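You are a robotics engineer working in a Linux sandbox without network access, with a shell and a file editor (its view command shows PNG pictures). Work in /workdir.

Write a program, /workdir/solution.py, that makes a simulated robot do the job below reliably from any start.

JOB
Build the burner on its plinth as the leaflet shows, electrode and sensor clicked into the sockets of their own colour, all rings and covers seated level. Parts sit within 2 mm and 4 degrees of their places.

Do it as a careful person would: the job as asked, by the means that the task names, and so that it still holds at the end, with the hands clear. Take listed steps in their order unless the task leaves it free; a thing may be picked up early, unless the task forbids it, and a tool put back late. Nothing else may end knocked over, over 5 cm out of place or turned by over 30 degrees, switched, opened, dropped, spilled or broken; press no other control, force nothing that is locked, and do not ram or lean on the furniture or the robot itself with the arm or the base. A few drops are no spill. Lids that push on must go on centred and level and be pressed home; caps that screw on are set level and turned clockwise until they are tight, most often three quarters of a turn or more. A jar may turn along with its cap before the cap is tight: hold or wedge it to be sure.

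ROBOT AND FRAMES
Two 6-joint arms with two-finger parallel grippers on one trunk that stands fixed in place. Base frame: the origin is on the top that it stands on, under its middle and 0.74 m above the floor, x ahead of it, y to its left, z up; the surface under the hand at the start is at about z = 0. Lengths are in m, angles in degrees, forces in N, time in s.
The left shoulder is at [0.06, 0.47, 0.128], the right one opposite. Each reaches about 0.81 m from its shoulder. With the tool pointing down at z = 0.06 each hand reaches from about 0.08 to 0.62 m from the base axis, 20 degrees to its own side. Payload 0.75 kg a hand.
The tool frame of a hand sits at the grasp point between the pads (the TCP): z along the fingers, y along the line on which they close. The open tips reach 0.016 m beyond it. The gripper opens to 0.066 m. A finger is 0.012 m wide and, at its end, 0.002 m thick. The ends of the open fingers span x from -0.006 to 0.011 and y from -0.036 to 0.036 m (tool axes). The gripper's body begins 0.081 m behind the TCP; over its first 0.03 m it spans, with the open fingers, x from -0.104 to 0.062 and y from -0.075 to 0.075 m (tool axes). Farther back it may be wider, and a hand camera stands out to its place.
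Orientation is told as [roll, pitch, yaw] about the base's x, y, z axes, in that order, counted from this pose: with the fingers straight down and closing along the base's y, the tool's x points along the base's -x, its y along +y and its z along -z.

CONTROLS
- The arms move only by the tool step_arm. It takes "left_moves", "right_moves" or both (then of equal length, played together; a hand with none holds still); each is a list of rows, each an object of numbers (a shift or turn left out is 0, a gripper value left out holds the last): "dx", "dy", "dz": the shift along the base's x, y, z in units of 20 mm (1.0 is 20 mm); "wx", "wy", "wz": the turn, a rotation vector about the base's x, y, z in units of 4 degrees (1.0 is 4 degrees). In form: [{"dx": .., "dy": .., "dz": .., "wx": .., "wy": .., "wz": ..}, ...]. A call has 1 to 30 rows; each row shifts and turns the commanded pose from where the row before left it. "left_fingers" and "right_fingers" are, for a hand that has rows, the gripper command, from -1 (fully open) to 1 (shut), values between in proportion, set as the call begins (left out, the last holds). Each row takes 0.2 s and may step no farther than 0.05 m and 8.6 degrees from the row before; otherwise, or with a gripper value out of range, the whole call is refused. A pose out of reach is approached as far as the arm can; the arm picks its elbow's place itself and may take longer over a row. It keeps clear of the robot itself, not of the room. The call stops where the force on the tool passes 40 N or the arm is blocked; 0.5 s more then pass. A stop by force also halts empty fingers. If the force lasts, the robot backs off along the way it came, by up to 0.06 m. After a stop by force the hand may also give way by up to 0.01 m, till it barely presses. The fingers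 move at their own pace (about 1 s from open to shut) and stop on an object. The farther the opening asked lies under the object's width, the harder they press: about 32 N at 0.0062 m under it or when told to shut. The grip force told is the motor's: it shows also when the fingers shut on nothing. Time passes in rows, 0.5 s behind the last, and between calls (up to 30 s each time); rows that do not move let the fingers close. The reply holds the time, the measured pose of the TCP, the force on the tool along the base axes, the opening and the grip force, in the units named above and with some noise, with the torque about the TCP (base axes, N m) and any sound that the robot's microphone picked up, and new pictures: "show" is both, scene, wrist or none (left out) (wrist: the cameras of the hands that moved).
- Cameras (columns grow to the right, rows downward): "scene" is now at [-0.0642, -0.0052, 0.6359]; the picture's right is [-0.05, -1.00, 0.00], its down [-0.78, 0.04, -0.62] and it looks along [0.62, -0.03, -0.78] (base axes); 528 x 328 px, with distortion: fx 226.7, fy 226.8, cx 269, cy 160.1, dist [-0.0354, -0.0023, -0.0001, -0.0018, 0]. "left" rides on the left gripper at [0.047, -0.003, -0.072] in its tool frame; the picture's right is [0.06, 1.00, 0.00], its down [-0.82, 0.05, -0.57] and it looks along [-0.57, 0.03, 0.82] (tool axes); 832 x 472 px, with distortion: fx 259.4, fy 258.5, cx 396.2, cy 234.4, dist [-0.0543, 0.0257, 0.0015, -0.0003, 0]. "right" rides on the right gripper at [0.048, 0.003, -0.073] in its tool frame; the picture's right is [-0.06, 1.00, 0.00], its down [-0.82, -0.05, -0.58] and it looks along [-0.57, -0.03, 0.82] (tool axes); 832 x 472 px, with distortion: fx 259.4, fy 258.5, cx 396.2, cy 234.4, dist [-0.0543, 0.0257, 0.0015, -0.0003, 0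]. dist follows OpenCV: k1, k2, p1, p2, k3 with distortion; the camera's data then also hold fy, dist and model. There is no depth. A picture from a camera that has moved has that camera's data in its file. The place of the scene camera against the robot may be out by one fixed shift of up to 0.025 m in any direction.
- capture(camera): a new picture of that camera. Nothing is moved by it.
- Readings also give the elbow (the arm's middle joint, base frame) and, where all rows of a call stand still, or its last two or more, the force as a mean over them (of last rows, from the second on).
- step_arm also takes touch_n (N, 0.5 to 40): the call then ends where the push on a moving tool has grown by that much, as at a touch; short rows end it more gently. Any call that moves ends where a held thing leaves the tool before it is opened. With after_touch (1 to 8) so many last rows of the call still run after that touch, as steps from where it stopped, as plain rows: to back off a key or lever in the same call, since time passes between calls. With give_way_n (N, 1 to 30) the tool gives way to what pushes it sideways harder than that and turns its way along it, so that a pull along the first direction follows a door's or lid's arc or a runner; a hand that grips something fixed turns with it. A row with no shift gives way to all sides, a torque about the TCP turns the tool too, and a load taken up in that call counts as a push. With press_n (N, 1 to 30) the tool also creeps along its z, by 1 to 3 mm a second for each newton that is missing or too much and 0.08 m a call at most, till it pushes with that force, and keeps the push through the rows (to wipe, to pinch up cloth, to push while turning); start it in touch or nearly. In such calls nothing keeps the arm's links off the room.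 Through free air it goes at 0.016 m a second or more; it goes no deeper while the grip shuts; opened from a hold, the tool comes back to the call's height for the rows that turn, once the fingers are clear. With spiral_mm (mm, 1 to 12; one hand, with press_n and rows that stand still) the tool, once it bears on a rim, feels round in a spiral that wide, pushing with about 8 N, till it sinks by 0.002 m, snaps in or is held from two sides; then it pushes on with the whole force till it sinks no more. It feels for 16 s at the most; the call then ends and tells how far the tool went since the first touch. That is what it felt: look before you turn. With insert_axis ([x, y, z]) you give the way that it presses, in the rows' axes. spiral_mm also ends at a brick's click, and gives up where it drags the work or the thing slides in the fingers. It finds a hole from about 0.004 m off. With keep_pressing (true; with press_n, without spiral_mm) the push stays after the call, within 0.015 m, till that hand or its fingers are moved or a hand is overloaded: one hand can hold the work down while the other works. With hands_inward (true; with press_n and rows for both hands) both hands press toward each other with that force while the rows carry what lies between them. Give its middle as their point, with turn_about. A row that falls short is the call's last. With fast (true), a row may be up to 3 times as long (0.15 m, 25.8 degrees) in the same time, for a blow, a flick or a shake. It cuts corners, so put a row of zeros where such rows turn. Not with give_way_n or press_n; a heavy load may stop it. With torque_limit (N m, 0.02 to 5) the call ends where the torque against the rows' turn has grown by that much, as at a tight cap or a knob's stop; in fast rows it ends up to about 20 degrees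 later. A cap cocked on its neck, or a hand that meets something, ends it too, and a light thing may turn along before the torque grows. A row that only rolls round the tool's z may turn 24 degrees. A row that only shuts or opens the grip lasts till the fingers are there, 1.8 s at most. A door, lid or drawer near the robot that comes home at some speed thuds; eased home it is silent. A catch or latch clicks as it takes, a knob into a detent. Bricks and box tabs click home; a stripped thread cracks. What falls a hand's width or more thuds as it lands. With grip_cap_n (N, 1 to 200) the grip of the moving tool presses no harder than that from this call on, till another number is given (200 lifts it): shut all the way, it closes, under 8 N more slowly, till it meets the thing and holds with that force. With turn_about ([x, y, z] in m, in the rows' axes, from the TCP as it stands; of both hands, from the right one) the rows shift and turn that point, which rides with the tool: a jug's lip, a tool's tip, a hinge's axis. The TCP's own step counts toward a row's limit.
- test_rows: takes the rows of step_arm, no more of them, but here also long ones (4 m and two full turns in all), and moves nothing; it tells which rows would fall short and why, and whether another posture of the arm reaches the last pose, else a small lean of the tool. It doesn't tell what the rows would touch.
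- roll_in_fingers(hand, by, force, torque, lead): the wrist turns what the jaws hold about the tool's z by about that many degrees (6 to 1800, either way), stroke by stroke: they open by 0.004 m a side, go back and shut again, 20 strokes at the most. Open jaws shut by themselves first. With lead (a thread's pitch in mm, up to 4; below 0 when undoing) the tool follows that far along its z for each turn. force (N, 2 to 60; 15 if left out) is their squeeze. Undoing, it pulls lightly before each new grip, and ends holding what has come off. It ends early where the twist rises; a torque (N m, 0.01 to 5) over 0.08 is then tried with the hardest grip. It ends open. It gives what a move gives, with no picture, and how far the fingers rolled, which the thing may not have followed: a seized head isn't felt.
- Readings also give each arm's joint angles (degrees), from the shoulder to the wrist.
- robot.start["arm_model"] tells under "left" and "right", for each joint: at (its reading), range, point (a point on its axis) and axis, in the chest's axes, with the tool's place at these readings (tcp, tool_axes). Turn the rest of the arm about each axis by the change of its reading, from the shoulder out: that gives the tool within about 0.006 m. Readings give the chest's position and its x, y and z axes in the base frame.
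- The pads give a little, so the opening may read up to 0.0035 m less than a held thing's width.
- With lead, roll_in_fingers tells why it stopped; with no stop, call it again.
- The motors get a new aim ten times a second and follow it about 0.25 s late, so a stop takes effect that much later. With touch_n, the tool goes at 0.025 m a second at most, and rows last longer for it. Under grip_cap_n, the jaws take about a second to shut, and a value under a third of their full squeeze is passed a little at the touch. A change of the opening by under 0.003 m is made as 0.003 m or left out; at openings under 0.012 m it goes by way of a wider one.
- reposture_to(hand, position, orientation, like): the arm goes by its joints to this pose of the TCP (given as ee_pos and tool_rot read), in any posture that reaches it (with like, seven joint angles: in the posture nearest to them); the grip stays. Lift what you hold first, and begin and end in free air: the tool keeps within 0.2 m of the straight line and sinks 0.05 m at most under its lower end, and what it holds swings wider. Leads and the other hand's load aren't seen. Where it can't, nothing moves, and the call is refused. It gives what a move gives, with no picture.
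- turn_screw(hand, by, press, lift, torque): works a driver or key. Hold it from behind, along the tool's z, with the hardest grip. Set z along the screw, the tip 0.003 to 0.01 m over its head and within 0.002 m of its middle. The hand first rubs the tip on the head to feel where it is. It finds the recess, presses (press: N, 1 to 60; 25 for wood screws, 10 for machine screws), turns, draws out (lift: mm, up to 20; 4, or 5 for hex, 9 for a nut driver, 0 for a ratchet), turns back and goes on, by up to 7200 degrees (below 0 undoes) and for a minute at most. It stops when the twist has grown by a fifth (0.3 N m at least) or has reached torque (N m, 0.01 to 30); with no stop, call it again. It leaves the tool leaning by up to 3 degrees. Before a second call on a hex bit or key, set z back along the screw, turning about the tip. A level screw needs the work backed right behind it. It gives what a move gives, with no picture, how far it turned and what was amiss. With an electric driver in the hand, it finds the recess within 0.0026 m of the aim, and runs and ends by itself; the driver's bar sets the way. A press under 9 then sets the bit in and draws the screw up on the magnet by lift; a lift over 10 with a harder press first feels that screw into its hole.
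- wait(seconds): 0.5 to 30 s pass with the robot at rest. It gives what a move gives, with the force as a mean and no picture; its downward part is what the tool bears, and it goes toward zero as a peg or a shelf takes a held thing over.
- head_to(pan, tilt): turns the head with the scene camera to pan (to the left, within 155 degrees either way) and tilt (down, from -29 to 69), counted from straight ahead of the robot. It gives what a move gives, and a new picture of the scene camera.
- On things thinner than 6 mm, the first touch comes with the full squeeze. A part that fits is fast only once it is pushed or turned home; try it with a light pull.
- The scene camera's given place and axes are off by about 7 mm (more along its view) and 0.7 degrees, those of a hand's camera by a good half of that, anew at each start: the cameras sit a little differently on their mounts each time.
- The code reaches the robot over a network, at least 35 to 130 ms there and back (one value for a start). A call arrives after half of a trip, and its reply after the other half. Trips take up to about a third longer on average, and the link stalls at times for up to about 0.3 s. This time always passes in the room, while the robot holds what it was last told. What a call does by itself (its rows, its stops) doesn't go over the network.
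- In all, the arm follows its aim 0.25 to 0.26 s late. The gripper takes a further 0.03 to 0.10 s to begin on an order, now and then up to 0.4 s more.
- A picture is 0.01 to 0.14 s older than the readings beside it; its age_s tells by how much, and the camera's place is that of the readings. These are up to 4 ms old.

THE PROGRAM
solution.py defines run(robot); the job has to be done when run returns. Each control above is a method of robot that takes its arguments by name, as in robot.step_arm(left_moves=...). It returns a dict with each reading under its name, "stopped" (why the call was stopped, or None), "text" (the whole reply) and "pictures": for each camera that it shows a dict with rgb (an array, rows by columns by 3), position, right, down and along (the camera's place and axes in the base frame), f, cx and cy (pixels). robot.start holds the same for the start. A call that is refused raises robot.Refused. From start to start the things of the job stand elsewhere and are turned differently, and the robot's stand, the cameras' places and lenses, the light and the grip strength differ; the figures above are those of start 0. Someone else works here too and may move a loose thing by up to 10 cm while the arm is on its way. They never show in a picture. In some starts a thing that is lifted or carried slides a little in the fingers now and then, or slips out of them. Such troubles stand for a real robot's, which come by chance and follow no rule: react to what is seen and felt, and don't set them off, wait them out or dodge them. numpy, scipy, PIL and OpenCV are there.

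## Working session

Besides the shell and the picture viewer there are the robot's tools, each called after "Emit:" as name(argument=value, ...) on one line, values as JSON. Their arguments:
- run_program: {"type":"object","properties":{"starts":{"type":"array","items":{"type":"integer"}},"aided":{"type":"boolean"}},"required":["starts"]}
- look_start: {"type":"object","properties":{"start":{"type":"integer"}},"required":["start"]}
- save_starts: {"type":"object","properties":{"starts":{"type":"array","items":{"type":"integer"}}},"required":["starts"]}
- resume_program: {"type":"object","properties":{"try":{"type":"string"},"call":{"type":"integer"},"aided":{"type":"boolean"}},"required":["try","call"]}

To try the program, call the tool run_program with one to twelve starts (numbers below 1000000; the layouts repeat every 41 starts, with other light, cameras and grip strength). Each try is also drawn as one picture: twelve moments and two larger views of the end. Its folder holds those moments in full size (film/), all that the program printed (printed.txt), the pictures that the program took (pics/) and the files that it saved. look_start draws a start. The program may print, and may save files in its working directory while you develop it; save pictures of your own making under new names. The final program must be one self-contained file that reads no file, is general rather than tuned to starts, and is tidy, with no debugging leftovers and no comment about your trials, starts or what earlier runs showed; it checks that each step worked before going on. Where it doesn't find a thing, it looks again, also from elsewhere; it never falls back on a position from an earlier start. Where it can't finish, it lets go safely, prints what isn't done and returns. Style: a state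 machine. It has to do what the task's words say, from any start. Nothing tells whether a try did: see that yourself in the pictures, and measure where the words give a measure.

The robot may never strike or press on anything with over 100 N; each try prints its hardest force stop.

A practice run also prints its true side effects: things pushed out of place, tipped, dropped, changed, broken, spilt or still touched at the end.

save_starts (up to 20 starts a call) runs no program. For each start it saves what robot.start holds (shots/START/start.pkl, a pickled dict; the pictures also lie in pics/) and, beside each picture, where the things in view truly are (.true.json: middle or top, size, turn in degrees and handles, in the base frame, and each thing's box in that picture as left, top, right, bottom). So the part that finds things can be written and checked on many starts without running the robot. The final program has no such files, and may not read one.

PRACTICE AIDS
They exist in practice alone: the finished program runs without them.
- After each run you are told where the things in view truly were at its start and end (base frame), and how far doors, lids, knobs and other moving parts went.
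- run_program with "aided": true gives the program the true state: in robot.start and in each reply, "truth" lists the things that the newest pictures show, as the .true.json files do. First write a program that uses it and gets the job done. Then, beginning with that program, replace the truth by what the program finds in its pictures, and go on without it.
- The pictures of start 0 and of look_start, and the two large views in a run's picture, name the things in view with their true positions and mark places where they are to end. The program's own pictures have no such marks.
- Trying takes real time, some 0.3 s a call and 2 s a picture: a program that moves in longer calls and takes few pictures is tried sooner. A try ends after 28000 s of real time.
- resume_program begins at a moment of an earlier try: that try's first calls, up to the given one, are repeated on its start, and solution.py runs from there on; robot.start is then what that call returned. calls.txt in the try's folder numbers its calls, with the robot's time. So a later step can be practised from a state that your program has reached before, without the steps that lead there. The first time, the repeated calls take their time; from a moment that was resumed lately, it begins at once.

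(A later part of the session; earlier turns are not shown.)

```bash
cd /workdir && sed -n 1,720p solution.py
```

```text
import collections
import copy
import functools
import itertools
import operator
import re

import cv2
import numpy as np
from scipy.linalg import eigh
from scipy.optimize import least_squares
from scipy.spatial.transform import Rotation

MM = 0.001
DEG = np.pi / 180
UP = np.array([0.0, 0.0, 1.0])
UNITS = np.repeat((MM, DEG), 3)
FINGERS_DOWN = np.diag([-1.0, 1.0, -1.0])


# ---------------------------------------------------------------- rigid motions

def turn(vector):
    return cv2.Rodrigues(np.asarray(vector, float))[0]


def turn_vector(matrix):
    return Rotation.from_matrix(matrix).as_rotvec()


def pose(place=(0, 0, 0), axes=None):
    result = np.eye(4)
    result[:3, 3] = place
    if axes is not None:
        result[:3, :3] = axes
    return result


def level_pose(x, y, z, yaw=0.0):
    return pose((x, y, z), turn(UP * yaw))


def spun(frame, angles):
    return np.array([frame @ level_pose(0, 0, 0, angle) for angle in angles])


def hand_pose(place, yaw, pitch=0.0):
    return pose(place, turn(UP * yaw) @ turn([0, pitch, 0]) @ FINGERS_DOWN)


def inverse(frame):
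    return pose(-frame[:3, :3].T @ frame[:3, 3], frame[:3, :3].T)


def carry(frame, points):
    return np.asarray(points, float) @ frame[:3, :3].T + frame[:3, 3]


def nudged(frame, step):
    """The frame shifted by step[:3] and turned about its origin by step[3:], both in the outer axes."""
    return pose(frame[:3, 3] + step[:3], turn(step[3:]) @ frame[:3, :3])


def shifted(frame, shift):
    return pose(frame[:3, 3] + shift, frame[:3, :3])


def gap(goal, frame):
    """The step for which nudged(frame, step) is the goal; also for stacks of frames."""
    turned = turn_vector(goal[..., :3, :3] @ np.swapaxes(frame[..., :3, :3], -1, -2))
    return np.concatenate([goal[..., :3, 3] - frame[..., :3, 3], turned], -1)


def cross_matrix(v):
    return np.array([[0, -v[2], v[1]], [v[2], 0, -v[0]], [-v[1], v[0], 0.0]])


def wrap(angle):
    return (angle + np.pi) % (2 * np.pi) - np.pi


def yaw_of(frame):
    return np.arctan2(frame[1, 0], frame[0, 0])


def tilt_of(frame):
    return np.arccos(np.clip(frame[2, 2], -1, 1))


def unit(v):
    return v / (np.linalg.norm(v, axis=-1, keepdims=True) + 1e-12)


def squared_up(columns):
    return Rotation.from_matrix(np.array(columns, float).T).as_matrix()


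# ---------------------------------------------------------------- shapes

class Shape:
    """Turned bodies and straight edges, given in mm in a thing's own frame (z up from its foot).

    A body is ((x, y), corners): the place of its axis and the (radius, height) corners of its section.
    A smooth shape shows no edges but its contour.
    """

    def __init__(self, bodies=(), lines=(), smooth=False):
        self.bodies, self.lines, self.smooth = list(bodies), list(lines), smooth
        points, tangents, faces = [], [], []
        for axis, corners in bodies:
            for (radius, height), following in zip(corners, corners[1:]):
                faces.append((*axis, radius, height, *following))
            for radius, height in set(corners):
                if radius > 0:
                    angle = np.linspace(0, 2 * np.pi, 14 + int(1.4 * radius), endpoint=False)
                    outward = np.c_[np.cos(angle), np.sin(angle), 0 * angle]
                    points.append(outward * radius + (*axis, height))
                    tangents.append(np.cross(UP, outward))
        for start, end in np.array(lines, float):
            count = max(6, int(np.linalg.norm(end - start) / 4))
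            points.append(start + np.outer((np.arange(count) + 0.5) / count, end - start))
            tangents.append(np.tile(unit(end - start), (count, 1)))
        self.points = np.vstack(points) * MM
        self.tangents = np.vstack(tangents)
        self.faces = np.array(faces, float).reshape(-1, 6) * MM
        self.height = self.points[:, 2].max()
        self.radius = np.hypot(*self.points[:, :2].T).max()

    def joined(self, other, place):
        """This shape with another one standing on it at that place (mm)."""
        bodies = [(np.add(axis, place[:2]), [(radius, height + place[2]) for radius, height in corners])
                  for axis, corners in other.bodies]
        return Shape(self.bodies + bodies, self.lines + [np.add(line, place) for line in other.lines])

    def skin(self):
        """Points about a millimetre apart all over the turned faces."""
        found = []
        for x, y, r0, z0, r1, z1 in self.faces:
            for share in np.linspace(0, 1, 3 + int(np.hypot(r1 - r0, z1 - z0) / MM))[1:-1]:
                radius, height = r0 + share * (r1 - r0), z0 + share * (z1 - z0)
                angle = np.linspace(0, 2 * np.pi, 4 + int(6 * radius / MM), endpoint=False)
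                found.append(np.c_[x + radius * np.cos(angle), y + radius * np.sin(angle), height + 0 * angle])
        return np.vstack(found)

    def flanks(self, eye):
        """Points along the contours of the outer walls, as seen from the eye."""
        found = [np.zeros((0, 3))]
        for x, y, radius, low, upper_radius, high in self.faces:
            distance = np.hypot(eye[0] - x, eye[1] - y)
            if radius == upper_radius and high - low > 4 * MM and distance > 1.2 * radius:
                heights = np.arange(low + MM, high - MM / 2, 1.5 * MM)
                for side in (-1, 1):
                    angle = np.arctan2(eye[1] - y, eye[0] - x) + side * np.arccos(radius / distance)
                    found.append(np.outer(heights, UP) + (x + radius * np.cos(angle), y + radius * np.sin(angle), 0))
        return np.vstack(found)

    def hides(self, points, eye):
        """Which of the points lie behind one of the faces, as seen from the eye."""
        way = unit(eye - points)
        x, y, r0, z0, r1, z1 = self.faces.T
        px, py, pz = points[:, :1] - x, points[:, 1:2] - y, points[:, 2:] - z0
        wx, wy, wz = way[:, :1], way[:, 1:2], way[:, 2:] + 1e-9
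        rise = np.where(z1 == z0, 1e-6, z1 - z0)
        slope = (r1 - r0) / rise
        radius, growth = r0 + slope * pz, slope * wz
        a = wx * wx + wy * wy - growth * growth
        b = px * wx + py * wy - radius * growth
        square = b * b - a * (px * px + py * py - radius * radius)
        hidden = np.zeros(len(points), bool)
        for sign in (-1, 1):
            distance = (sign * np.sqrt(np.abs(square)) - b) / a
            share = (pz + distance * wz) / rise
            hidden |= ((square > 0) & (distance > 0.5 * MM) & (share >= 0) & (share <= 1)).any(1)
        return hidden

    def outline(self, eye):
        """The edge points that can be seen from the eye, with their tangents."""
        flanks = self.flanks(eye)
        points = np.vstack([self.points, flanks])
        tangents = np.vstack([self.tangents, np.tile(UP, (len(flanks), 1))])
        shown = ~self.hides(points, eye)
        if self.smooth:
            shown &= ~self.hides(points, 2 * points - eye)
        return points[shown], tangents[shown]


def rectangle(half_x, half_y, height):
    corners = [(half_x * a, half_y * b, height) for a, b in ((1, 1), (-1, 1), (-1, -1), (1, -1))]
    return list(zip(corners, corners[1:] + corners[:1]))


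# ---------------------------------------------------------------- the burner and the fingers

SOCKETS = ((-32.55, 0), (0, 32.55))
STANDS = np.array([(x, y, 31.5) for x in (-68, 68) for y in (-68, 68)]) * MM

PLINTH_RINGS = [((0, 0), [(58.8, 31), (58.8, 45), (51.5, 45), (50.1, 43.45), (50.1, 32)]),
                ((0, 0), [(17.8, 32), (17.8, 45), (12.35, 45), (11.2, 43.6), (11.2, 32)])]
PLINTH_SOCKETS = [(socket, [(7.45, 32), (7.45, 42.45), (2.75, 42.45), (0, 42.3)]) for socket in SOCKETS]
PLINTH = Shape(PLINTH_RINGS + PLINTH_SOCKETS, rectangle(92, 92, 30.8))
PLINTH_PLAIN = Shape(PLINTH_RINGS, rectangle(92, 92, 30.8))
PLINTH_AFAR = Shape(PLINTH_RINGS, rectangle(92, 92, 30.8) + rectangle(100, 100, 27))
PLINTH_KEYS = Shape(PLINTH_SOCKETS)
PLINTH_BLOCK = Shape(lines=rectangle(101, 101, 32))
HOLDER = Shape(lines=rectangle(50, 12.5, 23))
HOLDER_PLACES = ((30, 0, 13), (-30, 0, 13))
HOLDER_TOP = Shape([(place[:2], [(0, 22.5), (12.5, 22.5)]) for place in HOLDER_PLACES])

PIN = Shape([((0, 0), [(0, 0), (2.2, 0), (2.2, 10), (5.1, 10), (5.1, 32.7), (3, 37.9), (1.3, 37.9), (1.3, 45), (0, 45)])])
PIN_TIP = np.array([0, 0, 44.0]) * MM
TUBE = Shape([((0, 0), [(7.05, 0), (9.7, 0), (10.85, 1.2), (10.85, 10.5), (13.5, 10.5), (13.5, 31.6), (12.1, 34), (9.4, 34),
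                        (7.05, 0)])])
BRASS_RING = Shape([((0, 0), [(48.2, 1.3), (49.5, 0), (60, 0), (60, 12.6), (59, 14), (49.5, 14), (48.2, 12.7), (48.2, 1.3)])])
BLACK_RING = Shape([((0, 0), [(42.75, 0), (46.4, 0), (46.4, 6), (62.5, 6), (62.5, 10), (60.15, 12.6), (42.75, 13), (42.75, 0)])])
CROWN = Shape([((0, 0), [(14.3, 0), (22, 0), (22, 17.5), (21.4, 19), (15.4, 19), (14.3, 17.5), (14.3, 0)])])
COVER = Shape([((0, 0), [(0, 0), (13.1, 0), (13.1, 6.3), (24.5, 6.3), (24.5, 12.6), (0, 15)])], smooth=True)

HEAD_RIM = ((0, 0), [(43.3, 0), (50, 0), (50, 6), (60, 6), (60, 16), (47, 16), (47, 20.9), (45.9, 22), (43.3, 22), (43.3, 0)])
HEAD_HUB = ((0, 0), [(14.2, 7), (20.6, 7), (20.6, 16.2), (15.25, 16.2), (14.2, 14.5), (14.2, 7)])
HEAD_EYELETS = [(socket, [(5.6, 8.9), (11.6, 8.9), (11.6, 14.9), (7.1, 14.9), (5.6, 13.25), (5.6, 8.9)]) for socket in SOCKETS]
HEAD_SPOKES = [[turn(UP * angle * DEG) @ (radius, side, 14.5) for radius in (22, 41)]
               for angle in (15, 135, 255, 315) for side in (-2.7, 2.7)]
HEAD = Shape([HEAD_RIM, HEAD_HUB] + HEAD_EYELETS, HEAD_SPOKES)
HEAD_ROUND = Shape([HEAD_RIM, HEAD_HUB])
HEAD_KEYS = Shape(HEAD_EYELETS, HEAD_SPOKES)

FINGER = np.array([(15.8, 17.6, -20.0), (8.6, 2.1, 16.0), (8.6, 0.2, 16.0), (-1.3, 0.2, 16.0), (-23.4, 6.3, -45.2)])
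WIDEST = 0.066


def finger_corners(opening):
    """For both fingers the corners (mm, tool frame) of the contour that the hand's camera sees."""
    return [(FINGER + (0, opening / MM / 2, 0)) * (1, side, 1) for side in (1, -1)]


def finger_shape(opening):
    return Shape(lines=[(corners[i], corners[i + 1]) for corners in finger_corners(opening) for i in (0, 2, 3)])


def hand_points(opening):
    """Points (tool frame) all round both fingers, and on the front of the gripper's body."""
    fingers = []
    for back in (0, 3, 6, 10, 15, 21, 28, 36, 48, 62):
        left, right = -1.3 - 0.37 * back, 8.6 + 0.2 * back
        for x in np.linspace(left, right, 4 + back // 8):
            for y in np.linspace(0.2 + 0.09 * back, 2.1 + 0.43 * back, 2 + back // 12):
                fingers += [(x, side * (opening / MM / 2 + y), 16 - back) for side in (1, -1)]
    body = itertools.product(np.linspace(-104, 62, 7), np.linspace(-75, 75, 7), [-76])
    return np.array(fingers) * MM, np.array(list(body) + [(65, 0, -62)]) * MM

# ---------------------------------------------------------------- pictures

class View:
    """A picture, its lens and the camera's frame (x right, y down, z ahead)."""

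    def __init__(self, picture):
        self.image = cv2.GaussianBlur(np.asarray(picture['rgb'], np.float32), (0, 0), 0.5)
        self.focus = np.array([picture['f'], picture.get('fy', picture['f'])])
        self.middle = np.array([picture['cx'], picture['cy']])
        self.distortion = picture.get('dist', [0.0] * 5)
        self.frame = pose(picture['position'], squared_up([picture[name] for name in ('right', 'down', 'along')]))
        self.grain = float(np.median(np.linalg.norm(np.diff(self.image[::4], axis=1), axis=2)))
        self.hiders = []
        self.mask([])

    def mask(self, polygons):
        """Leave these polygons and the picture's border out of all searching."""
        self.open = np.pad(np.ones(np.array(self.image.shape[:2]) - 8, np.uint8), 4)
        for polygon in polygons:
            cv2.fillPoly(self.open, [np.int32(polygon)], 0)
            cv2.polylines(self.open, [np.int32(polygon)], True, 0, 9)
        self.brightness = float(np.median(self.image[::4, ::4][self.open[::4, ::4] > 0].mean(1)))
        self._slants = None

    def behind(self, *hiders):
        """This picture with things (shape, frame) that hide what lies behind them."""
        view = copy.copy(self)
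        view.hiders = list(hiders)
        return view

    def seen_from(self, frame):
        """This picture with its camera told in that frame."""
        view = copy.copy(self)
        view.frame = inverse(frame) @ self.frame
        view.hiders = [(shape, inverse(frame) @ place) for shape, place in self.hiders]
        return view

    def pixels(self, points):
        """Pixels of points in the base frame; points outside the lens's cone come out far off the picture."""
        local = (points - self.frame[:3, 3]) @ self.frame[:3, :3]
        depth = np.maximum(local[..., 2], 1e-3)
        x, y = local[..., 0] / depth, local[..., 1] / depth
        k1, k2, p1, p2, k3 = self.distortion
        r2 = x * x + y * y
        scale = 1 + r2 * (k1 + r2 * (k2 + r2 * k3))
        plane = np.stack([x * scale + 2 * p1 * x * y + p2 * (r2 + 2 * x * x),
                          y * scale + 2 * p2 * x * y + p1 * (r2 + 2 * y * y)], -1)
        return np.where((r2 < 4)[..., None], plane * self.focus + self.middle, -1e3)

    def edge_pixels(self, points, tangents):
        """Pixels of edge points, the edges' normals in the picture, and how long a metre of edge looks."""
        pixels = self.pixels(points)
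        along = (self.pixels(points + 1e-4 * tangents) - pixels) / 1e-4
        return pixels, unit(along)[..., ::-1] * (1, -1), np.linalg.norm(along, axis=-1)

    def shows(self, pixels):
        columns = np.clip(np.round(pixels[..., 0]), 0, self.open.shape[1] - 1).astype(int)
        rows = np.clip(np.round(pixels[..., 1]), 0, self.open.shape[0] - 1).astype(int)
        return self.open[rows, columns] > 0

    def unhidden(self, points, hiders):
        """Which points in the base frame this picture shows, with these things in the way."""
        shown = self.shows(self.pixels(points))
        for hider, place in hiders:
            shown &= ~hider.hides(carry(inverse(place), points), carry(inverse(place), self.frame[:3, 3]))
        return shown

    def outline(self, shape, frame):
        """The shape's edge points and tangents that this picture shows, in the shape's frame."""
        points, tangents = shape.outline(carry(inverse(frame), self.frame[:3, 3]))
        shown = self.unhidden(carry(frame, points), self.hiders)
        return points[shown], tangents[shown]

    def colours(self, shape, frame):
        """The picture's colours at points of the shape's skin that it shows."""
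        points = carry(frame, shape.skin[np.linspace(0, len(shape.skin) - 1, 400).astype(int)])
        pixels = self.pixels(points[self.unhidden(points, self.hiders + [(shape, frame)])])
        return sample(self.image, pixels[None])[0] if len(pixels) else np.zeros((0, 3))

    def slants(self):
        """For each pixel the doubled angle of its edge as a vector, of length 0 (no edge) to 1 (a clear one)."""
< truncated lines 333-458 >
... 4, 4)


# ---------------------------------------------------------------- the table seen from above

class Chart:
    """A grid over the part of the table that the arms work on; rows run along x, columns along y."""

    def __init__(self, step):
        self.step, self.corner = step, np.array([0.04, -0.72])
        self.places = self.corner + step * np.moveaxis(np.mgrid[:int(0.62 / step), :int(1.38 / step)], 0, -1)

    def cells(self, points):
        cells = np.round((points[..., :2] - self.corner) / self.step).astype(int)
        return tuple(np.moveaxis(np.clip(cells, 0, np.array(self.places.shape[:2]) - 1), -1, 0))

    def laid(self, view, height):
        """The picture as laid onto the level plane at that height, and where it shows that plane."""
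        pixels = view.pixels(np.dstack([self.places, np.full(self.places.shape[:2], height)]))
        return sample(view.image, pixels), view.shows(pixels)

    def spots(self, shape, frames, views, keep, region=True):
        """The likeliest poses of a shape that stands like one of the frames, but anywhere in the region."""
        layers = functools.cache(lambda level: self.edges(views, level * 4 * MM))
        scores = np.array([self.votes(shape, frame, layers) for frame in frames])
        return [shifted(frames[scores[:, row, column].argmax()], (*self.places[row, column], 0))
                for row, column in self.peaks(scores.max(0), keep, region)]

    def blobs(self, shape, floor, views, keep, region):
        """The places where something of the size of the lying shape stands out most by its colour from all round it."""
        colours, cover, height = 0, 1e-3, floor + shape.radius
        for view in views:
            image, shown = self.laid(view, height)
            colours, cover = colours + shown[..., None] * np.log(image / view.brightness + 0.1), cover + shown[..., None]
        colours = cv2.GaussianBlur(np.float32(colours / cover), (0, 0), 0.4 * shape.radius / self.step)
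        colours -= 0.8 * colours.mean(2, keepdims=True)
        reach, ways = (shape.height / 2 + 0.012) / self.step, np.arange(0, 360, 30) * DEG
        contrasts = [np.linalg.norm(colours - np.roll(colours, (int(reach * np.cos(way)), int(reach * np.sin(way))), (0, 1)), axis=2)
                     for way in ways]
        return [np.append(self.places[row, column], height)
                for row, column in self.peaks(np.min(contrasts, 0), keep, region & (cover[..., 0] > 1))]

    def changes(self, views, earlier, heights, keep, region):
        """Where and how much, at these heights, the pictures differ most from earlier ones from the same stations."""
        total, cover = 0 * heights, 0.5
        for view, old in itertools.product(views, earlier):
            if np.abs(view.frame - old.frame)[:3, 3].max() < 0.015:
                (now, shown), (then, shown_then) = self.laid(view, heights), self.laid(old, heights)
                shown = cv2.erode(np.uint8(shown & shown_then), np.ones((5, 5)))
                now, then = np.log(now / view.brightness + 0.1), np.log(then / old.brightness + 0.1)
                now -= np.median((now - then)[shown > 0], 0)
                beyond = np.maximum(now - cv2.dilate(then, None), cv2.erode(then, None) - now).clip(0)
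                total, cover = total + shown * np.linalg.norm(beyond, axis=2).clip(0, 0.25), cover + shown
        scores = cv2.GaussianBlur(total / cover, (0, 0), 4)
        return [(np.append(self.places[row, column], heights[row, column]), scores[row, column])
                for row, column in self.peaks(scores, keep, region)]

    @staticmethod
    def peaks(scores, keep, region):
        """The cells of the highest local peaks in the region."""
        cells = np.argwhere(region & (scores == cv2.dilate(scores, np.ones((15, 15)))))
        return cells[np.argsort(-scores[tuple(cells.T)])[:keep]]

    def votes(self, shape, frame, layers):
        """For each cell, how well the outline of the shape, shifted there, runs along edges."""
        points, tangents = shape.outline(carry(inverse(frame), UP * 0.4))
        points, tangents = carry(frame, points), tangents @ frame[:3, :3].T
        levels = np.round(points[:, 2] / (4 * MM)).astype(int)
        size = int(np.abs(points[:, :2]).max() / self.step) + 1
        cells = np.round(points[:, :2] / self.step).astype(int) + size
        doubled = 2 * np.arctan2(tangents[:, 1], tangents[:, 0])
        weights = np.c_[np.cos(doubled), -np.sin(doubled), np.ones(len(doubled))]
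        votes = np.zeros((3,) + self.places.shape[:2], np.float32)
        for level in set(levels):
            kernel = np.zeros((2 * size + 1, 2 * size + 1, 3), np.float32)
            np.add.at(kernel, tuple(cells[levels == level].T), weights[levels == level])
            for k in range(3):
                votes[k] += cv2.filter2D(layers(level)[k], -1, kernel[..., k], borderType=cv2.BORDER_CONSTANT)
        return (votes[0] + votes[1]) / (votes[2] + 0.4 * len(points))

    def edges(self, views, height):
        """The sums over the pictures of both parts of their edges' slants at that height, and of their cover."""
        total = np.zeros((3,) + self.places.shape[:2], np.float32)
        for view in views:
            image, shown = self.laid(view, height)
            shown = cv2.erode(np.uint8(shown), np.ones((3, 3)))
            total += np.moveaxis(np.dstack([edge_slants(image, view.grain), shown]), -1, 0) * shown
        return total


# ---------------------------------------------------------------- the arms

class Trouble(Exception):
    """A step did not work out."""


class Ear:
    """Counts by their sounds how many pins are latched: a latch snaps as it takes and pops as it lets go."""

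    def __init__(self):
        self.latched = 0

    def listen(self, reply):
        for sound in re.findall(r'snap|pop', ' '.join(re.findall(r'heard:.*', reply['text']))):
            self.latched = min(self.latched + 1, len(SOCKETS)) if sound == 'snap' else max(self.latched - 1, 0)
        return reply


class Arm:
    """One arm with its gripper and camera. Poses are true ones, as far as base, offsets, flange and mount are known.

    The joints are soft and sticky: each stays put while its aim is within PLAY of it, and a small step
    ends within SCATTER of where it should. STIFFNESS is in N m per radian.
    """

    JOINTS = [0, 1, 3, 4, 5, 6]
    SHOULDER, WRIST = np.eye(6)[1], [3, 4]
    PLAY = np.array([0.2, 1.2, 0.35, 0.2, 0.2, 0.2]) * DEG
    SCATTER = np.array([0.05, 0, 0, 0.1, 0.15, 0.15]) * DEG
    STIFFNESS = np.array([230.0, 230.0, 450.0, 130.0, 130.0, 130.0])
    BEARING = 0.9 * DEG
    LOWEST = np.array([-160, -95, 18, -120, 25, -165]) * DEG
    HIGHEST = np.array([160, 66, 165, 120, 122, 165]) * DEG

    def __init__(self, robot, side, ear):
        self.robot, self.side, self.ear = robot, side, ear
        self.sign = 1 if side == 'left' else -1
        model, chest = robot.start['arm_model'][side], np.array(robot.start['chest position'])
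        self.model_joints = np.array(model['at'])[self.JOINTS] * DEG
        self.model_tool = pose(np.array(model['tcp']) + chest, squared_up(model['tool_axes']))
        self.pivots = np.array(model['point'])[self.JOINTS] + chest
        self.axes = unit(np.array(model['axis'])[self.JOINTS])
        self.set_errors(np.zeros(18))
        self.drag = self.PLAY[1]
        self.read(robot.start)
        self.nominal_mount = inverse(self.reading) @ View(robot.start['pictures'][side]).frame
        self.mount = self.nominal_mount
        self.aim = self.joints
        self.command = pose(self.reading[:3, 3], FINGERS_DOWN)
        self.sag = gap(self.reading, self.command)

    def set_errors(self, errors):
        """Take these errors of the joints' readings, of the flange's pose and of the base's pose, six each."""
        self.errors, self.offsets = errors, errors[:6]
        self.flange = nudged(np.eye(4), errors[6:12])
        self.base = nudged(pose(self.pivots[0]), errors[12:]) @ pose(-self.pivots[0])

    def kinematics(self, joints):
        """The tool's frame as the motors tell it, and its Jacobian, for one or many sets of joint angles."""
        frame = np.broadcast_to(np.eye(4), joints.shape[:-1] + (4, 4))
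        axes, pivots = [], []
        for axis, pivot, angle in zip(self.axes, self.pivots, np.moveaxis(joints - self.model_joints, -1, 0)):
            axes.append(frame[..., :3, :3] @ axis)
            pivots.append(frame[..., :3, :3] @ pivot + frame[..., :3, 3])
            twist = pose(np.cross(pivot, axis), cross_matrix(axis)) - np.diag([0, 0, 0, 1])
            angle = angle[..., None, None]
            frame = frame @ (np.eye(4) + np.sin(angle) * twist + (1 - np.cos(angle)) * (twist @ twist))
        frame = frame @ self.model_tool
        axes, levers = np.stack(axes, -2), frame[..., None, :3, 3] - np.stack(pivots, -2)
        return frame, np.swapaxes(np.concatenate([np.cross(axes, levers), axes], -1), -1, -2)

    def tool(self, joints=None):
        return self.base @ self.kinematics((self.joints if joints is None else joints) + self.offsets)[0] @ self.flange

    def heading(self, places):
        return np.arctan2(places[..., 1] - self.pivots[0, 1], places[..., 0] - self.pivots[0, 0])

    def outward(self, frame):
        """The level direction away from the trunk or from this arm's base, whichever is nearer."""
        return unit(min(((frame[:3, 3] - place) * (1, 1, 0) for place in (0, self.pivots[0])), key=np.linalg.norm))

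    def solve(self, goals, seeds=None):
        """Joint angles for one or many tool poses, and by how much they keep inside the limits (below 0: no way)."""
        goals = inverse(self.base) @ np.asarray(goals) @ inverse(self.flange)
        joints = seeds
        if seeds is None:
            heading = self.heading(goals[..., :3, 3])
            joints = np.zeros(heading.shape + (6,)) + np.array([0, 15, 75, 0, 80, 0]) * DEG
            joints[..., 0] = heading * self.axes[0, 2]
            roll = wrap(heading - np.arctan2(-goals[..., 0, 1], goals[..., 1, 1]))
            joints[..., 5] = roll * self.axes[0, 2]
        for _ in range(20):
            frames, jacobians = self.kinematics(joints + self.offsets)
            errors = gap(goals, frames)
            reached = np.abs(errors).max(-1) < 1e-5
            if reached.all():
                break
            transposed = np.swapaxes(jacobians, -1, -2)
            steps = np.linalg.solve(transposed @ jacobians + 1e-6 * np.eye(6), transposed @ errors[..., None])[..., 0]
            joints = joints + steps / np.maximum(1, np.abs(steps).max(-1, keepdims=True) / 0.3)
        joints = wrap(joints)
        return joints, np.where(reached, np.minimum(joints - self.LOWEST, self.HIGHEST - joints).min(-1), -1.0)

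    def read(self, reply):
        """Take in a reply; the joint angles are refined by the tool's pose, which is told more finely."""
        turned = Rotation.from_euler('xyz', reply[self.side + '_tool_rot'], degrees=True).as_matrix()
        self.reading = pose(reply[self.side + '_ee_pos'], turned @ FINGERS_DOWN)
        self.opening = reply[self.side + '_opening']
        self.force = np.array(reply[self.side + '_contact_force'])
        joints = np.array(reply[self.side + '_joint angles'])[self.JOINTS] * DEG
        frame, jacobian = self.kinematics(joints)
        weights = np.array([10.0] * 3 + [1.0] * 3)
        self.joints = joints + np.linalg.lstsq(np.vstack([jacobian * weights[:, None], np.eye(6)]),
                                               np.r_[gap(self.reading, frame) * weights, np.zeros(6)], rcond=None)[0]

    def rows_to(self, aims, split=True):
        """The rows that take the joints' aim through the given ones, and the command that they end on."""
        rows, command = [], self.command
        for frame in self.kinematics(np.array(aims))[0]:
            step = gap(nudged(frame, -self.sag), command)
            command = nudged(command, step)
            count = int(max(np.linalg.norm(step[:3]) / 0.049, np.linalg.norm(step[3:]) / (8.4 * DEG))) * split + 1
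            row = np.r_[step[:3] / 0.02, step[3:] / (4 * DEG)] / count
            rows += [dict(zip(('dx', 'dy', 'dz', 'wx', 'wy', 'wz'), row.tolist()))] * count
        return rows, command

    def send(self, aims, in_touch=False, **options):
        """Play the aims. In free air, what the joints then lag behind by more than their play is put down to sag."""
        rows, command = self.rows_to(aims)
        for first in range(0, len(rows), 30):
            last = first + 30 >= len(rows)
            reply = self.robot.step_arm(**{self.side + '_moves': rows[first:first + 30]}, **(options if last else {}))
            self.read(self.ear.listen(reply))
            if reply['stopped'] or 'out of reach' in reply['text']:
                self.command, self.aim, self.sag = self.reading, self.joints, np.zeros(6)
                if in_touch or np.linalg.norm(gap(self.tool(aims[-1]), self.tool())[:3]) < 0.015:
                    return reply
                raise Trouble('the arm was stopped on its way')
        self.command, self.aim = command, np.array(aims[-1])
        if not in_touch:
            self.aim = self.joints + np.clip(self.aim - self.joints, -self.PLAY, self.PLAY)
            self.sag = gap(self.kinematics(self.aim)[0], self.command)
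        return reply

    def led(self, path):
        """Aims that run ahead of a path of joint angles by the joints' play."""
        steps = np.diff(np.vstack([self.joints, path]), axis=0)
        return path + self.PLAY * np.clip(steps / (0.1 * DEG), -1, 1)

    def line_to(self, goal, start, stride):
        """Joint angles along the straight line from the start's joint angles to a tool pose."""
        origin = self.tool(start)
        way = gap(goal, origin)
        count = int(max(np.linalg.norm(way[:3]) / stride, np.linalg.norm(way[3:]) / (5 * DEG))) + 1
        frames = [nudged(origin, way * (i + 1) / count) for i in range(count)]
        return self.solve(frames, np.tile(start, (count, 1)))[0]

    def arc_to(self, goal, start):
        """Joint angles that swing from the start's to a tool pose, with the tool in a flat arch."""
        end, origin = self.solve(goal)[0], self.tool(start)
        distance = np.linalg.norm(goal[:3, 3] - origin[:3, 3])
        count = int(max(distance / 0.03, np.abs(end - start).max() / (7 * DEG))) + 3
        shares = (1 - np.cos(np.pi * np.arange(1, count + 1) / count)) / 2
        path = start + np.outer(shares, end - start)
        frames = self.tool(path)
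        arch = min(0.1 * distance, 0.02) * np.sin(np.pi * shares)
        frames[:, 2, 3] = origin[2, 3] + shares * (goal[2, 3] - origin[2, 3]) + arch
        arched, margins = self.solve(frames, path)
        return np.where(margins[:, None] > 0, arched, path)

    def glide(self, goal, stride=0.012, **options):
        return self.send(self.led(self.line_to(goal, self.joints, stride)), **options)
```

```bash
cd /workdir && sed -n 330,460p solution.py
```

```text
    def slants(self):
        """For each pixel the doubled angle of its edge as a vector, of length 0 (no edge) to 1 (a clear one)."""
        if self._slants is None:
            self._slants = edge_slants(self.image, self.grain) * self.open[..., None]
        return self._slants

    def nearest_edges(self, pixels, normals, reach):
        """How far along each normal the nearest edge lies (px), and how clear it is (0 to 1)."""
        steps = np.arange(-reach - 1, reach + 1.01, 0.25)
        tangents = normals[:, ::-1] * (-1, 1)
        across = pixels[:, None] + normals[:, None] * steps[:, None]
        profile = sum(sample(self.image, across + k * tangents[:, None], cv2.INTER_CUBIC)
                      for k in (-1.5, -0.5, 0.5, 1.5)) / 4
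        slope = np.linalg.norm(profile[:, 4:] - profile[:, :-4], axis=2)
        before, here, after = slope[:, :-2], slope[:, 1:-1], slope[:, 2:]
        steps = steps[3:-3]
        peaks = np.where((here > after) & (here >= before), np.maximum(here - 1.2 * self.grain - 0.5, 0), 0)
        best = np.arange(len(pixels)), np.argmax(np.sqrt(peaks) * np.exp(-0.5 * (steps / reach) ** 2), axis=1)
        bend = before[best] - 2 * here[best] + after[best] - 1e-9
        offsets = steps[best[1]] + 0.25 * np.clip(0.5 * (before[best] - after[best]) / bend, -1, 1)
        return offsets, peaks[best] / (peaks[best] + 4)


def sample(image, pixels, method=cv2.INTER_LINEAR):
    return cv2.remap(image, pixels.astype(np.float32), None, method, borderMode=cv2.BORDER_CONSTANT)


def edge_slants(image, grain):
    smooth = cv2.GaussianBlur(image, (0, 0), 0.8)
    gx, gy = cv2.Sobel(smooth, cv2.CV_32F, 1, 0) / 8, cv2.Sobel(smooth, cv2.CV_32F, 0, 1) / 8
    xx, yy, xy = (gx * gx).sum(2), (gy * gy).sum(2), (gx * gy).sum(2)
    return np.dstack([xx - yy, 2 * xy]) / (xx + yy + (2 + grain) ** 2)[..., None]


# ---------------------------------------------------------------- fitting shapes to pictures

# How far (px) the rounds of a fit look for edges.
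WIDE, CLOSE, FINE = (8, 7, 6, 5, 4, 3, 2, 1.5), (4, 3, 2, 2, 1.5, 1.5), (2, 1.5, 1.5)


class Sighting:
    """Where a shape was found, how well that is known, and how much of its outline was met by edges."""

    def __init__(self, frame, certainty, match, count):
        self.frame, self.certainty, self.match, self.count = frame, certainty, match, count


BY_MATCH = operator.attrgetter('match')


def edge_equations(shape, frame, view, reach):
    """For each outline point: its motion across its edge per step of the frame, the way to go, and a weight."""
    points, tangents = view.outline(shape, frame)
    if not len(points):
        return np.zeros((0, 6)), np.zeros(0), np.zeros(0)
    points = carry(frame, points)
    pixels, normals, _ = view.edge_pixels(points, tangents @ frame[:3, :3].T)
    offsets, weights = view.nearest_edges(pixels, normals, reach)
    by_shift = np.stack([((view.pixels(points + 1e-5 * axis) - pixels) * normals).sum(1) / 1e-5
                         for axis in np.eye(3)], 1)
    return np.hstack([by_shift, np.cross(points - frame[:3, 3], by_shift)]), offsets, weights


def fit(shape, guess, views, spread, reaches=CLOSE):
    """Draw the shape's outline onto the pictures' edges; spread is the guess's doubt along and about x, y, z."""
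    frame, prior = guess, np.diag(np.asarray(spread, float) ** -2.0)
    for reach in reaches:
        rows, offsets, weights = (np.concatenate(column) for column in
                                  zip(*[edge_equations(shape, frame, view, reach) for view in views]))
        step = np.zeros(6)
        for width in (1.0, 0.6, 0.4, 0.3, 0.25):
            trust = weights / (1 + ((offsets - rows @ step) / (width * reach)) ** 2)
            certainty = (rows * trust[:, None]).T @ rows
            step = np.linalg.solve(certainty + prior, rows.T @ (trust * offsets) + prior @ gap(guess, frame))
        frame = nudged(frame, step)
    met = weights * np.exp(-((offsets - rows @ step) / 0.7) ** 2)
    ways = unit(rows[:, :3])
    met_by_way = eigh((ways * met[:, None]).T @ ways, ways.T @ ways + 1e-3 * np.eye(3), eigvals_only=True)
    return Sighting(frame, certainty, np.prod(np.abs(met_by_way)) ** (1 / 3), len(met))


def slants_under(shape, frames, views, most_points):
    """For many frames that are much alike, at points of the outline: how clear an edge is there, and how far along it."""
    clear, along = [np.zeros((len(frames), 0))], [np.zeros((len(frames), 0))]
    for view in views:
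        points, tangents = view.outline(shape, frames[len(frames) // 2])
        if len(points):
            some = np.linspace(0, len(points) - 1, min(most_points, len(points))).astype(int)
            axes = frames[:, :3, :3].transpose(0, 2, 1)
            pixels, normals, _ = view.edge_pixels(points[some] @ axes + frames[:, None, :3, 3], tangents[some] @ axes)
            slants = sample(view.slants(), pixels)
            nx, ny = normals[..., 0], normals[..., 1]
            clear.append(np.linalg.norm(slants, axis=2))
            along.append(slants[..., 0] * (nx * nx - ny * ny) + slants[..., 1] * 2 * nx * ny)
    return np.hstack(clear), np.hstack(along)


def edge_scores(shape, frames, views, most_points=120):
    """For each of the frames, how well the shape's outline runs along edges there."""
    along = slants_under(shape, frames, views, most_points)[1]
    return along.sum(1) / (along.shape[1] + 10)


def purity(shape, frame, views):
    """The share of the edges under the outline that run along it; on a mere pattern it is near 0."""
    clear, along = slants_under(shape, frame[None], views, 1000)
    return along.sum() / (clear.sum() + 1e-6)


def best_fit(shape, frames, views, spread, keep=3, reaches=CLOSE):
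    """The best of the fits that start from the likeliest frames."""
    likeliest = frames[np.argsort(-edge_scores(shape, frames, views))[:keep]]
    return max((fit(shape, frame, views, spread, reaches) for frame in likeliest), key=BY_MATCH)


def grid(width, step, third=0.0, third_step=1.0):
    """Vectors on a grid that reaches out by width in x and y, and by third in z."""
    lines = [np.arange(-round(w / s), round(w / s) + 1) * s for w, s in ((width, step), (width, step), (third, third_step))]
    return np.array(list(itertools.product(*lines)))


def around(frame, shifts=((0, 0, 0),), turns=((0, 0, 0),), height=0.0):
    """The frame, turned in each way about its point at that height, and shifted in each way."""
    axes = Rotation.from_rotvec(np.array(turns, float)).as_matrix() @ frame[:3, :3]
    frames = np.tile(np.eye(4), (len(axes), len(shifts), 1, 1))
    frames[..., :3, :3] = axes[:, None]
    frames[..., :3, 3] = (carry(frame, UP * height) - axes[:, :, 2] * height)[:, None] + shifts
    return frames.reshape(-1, 4, 4)
```

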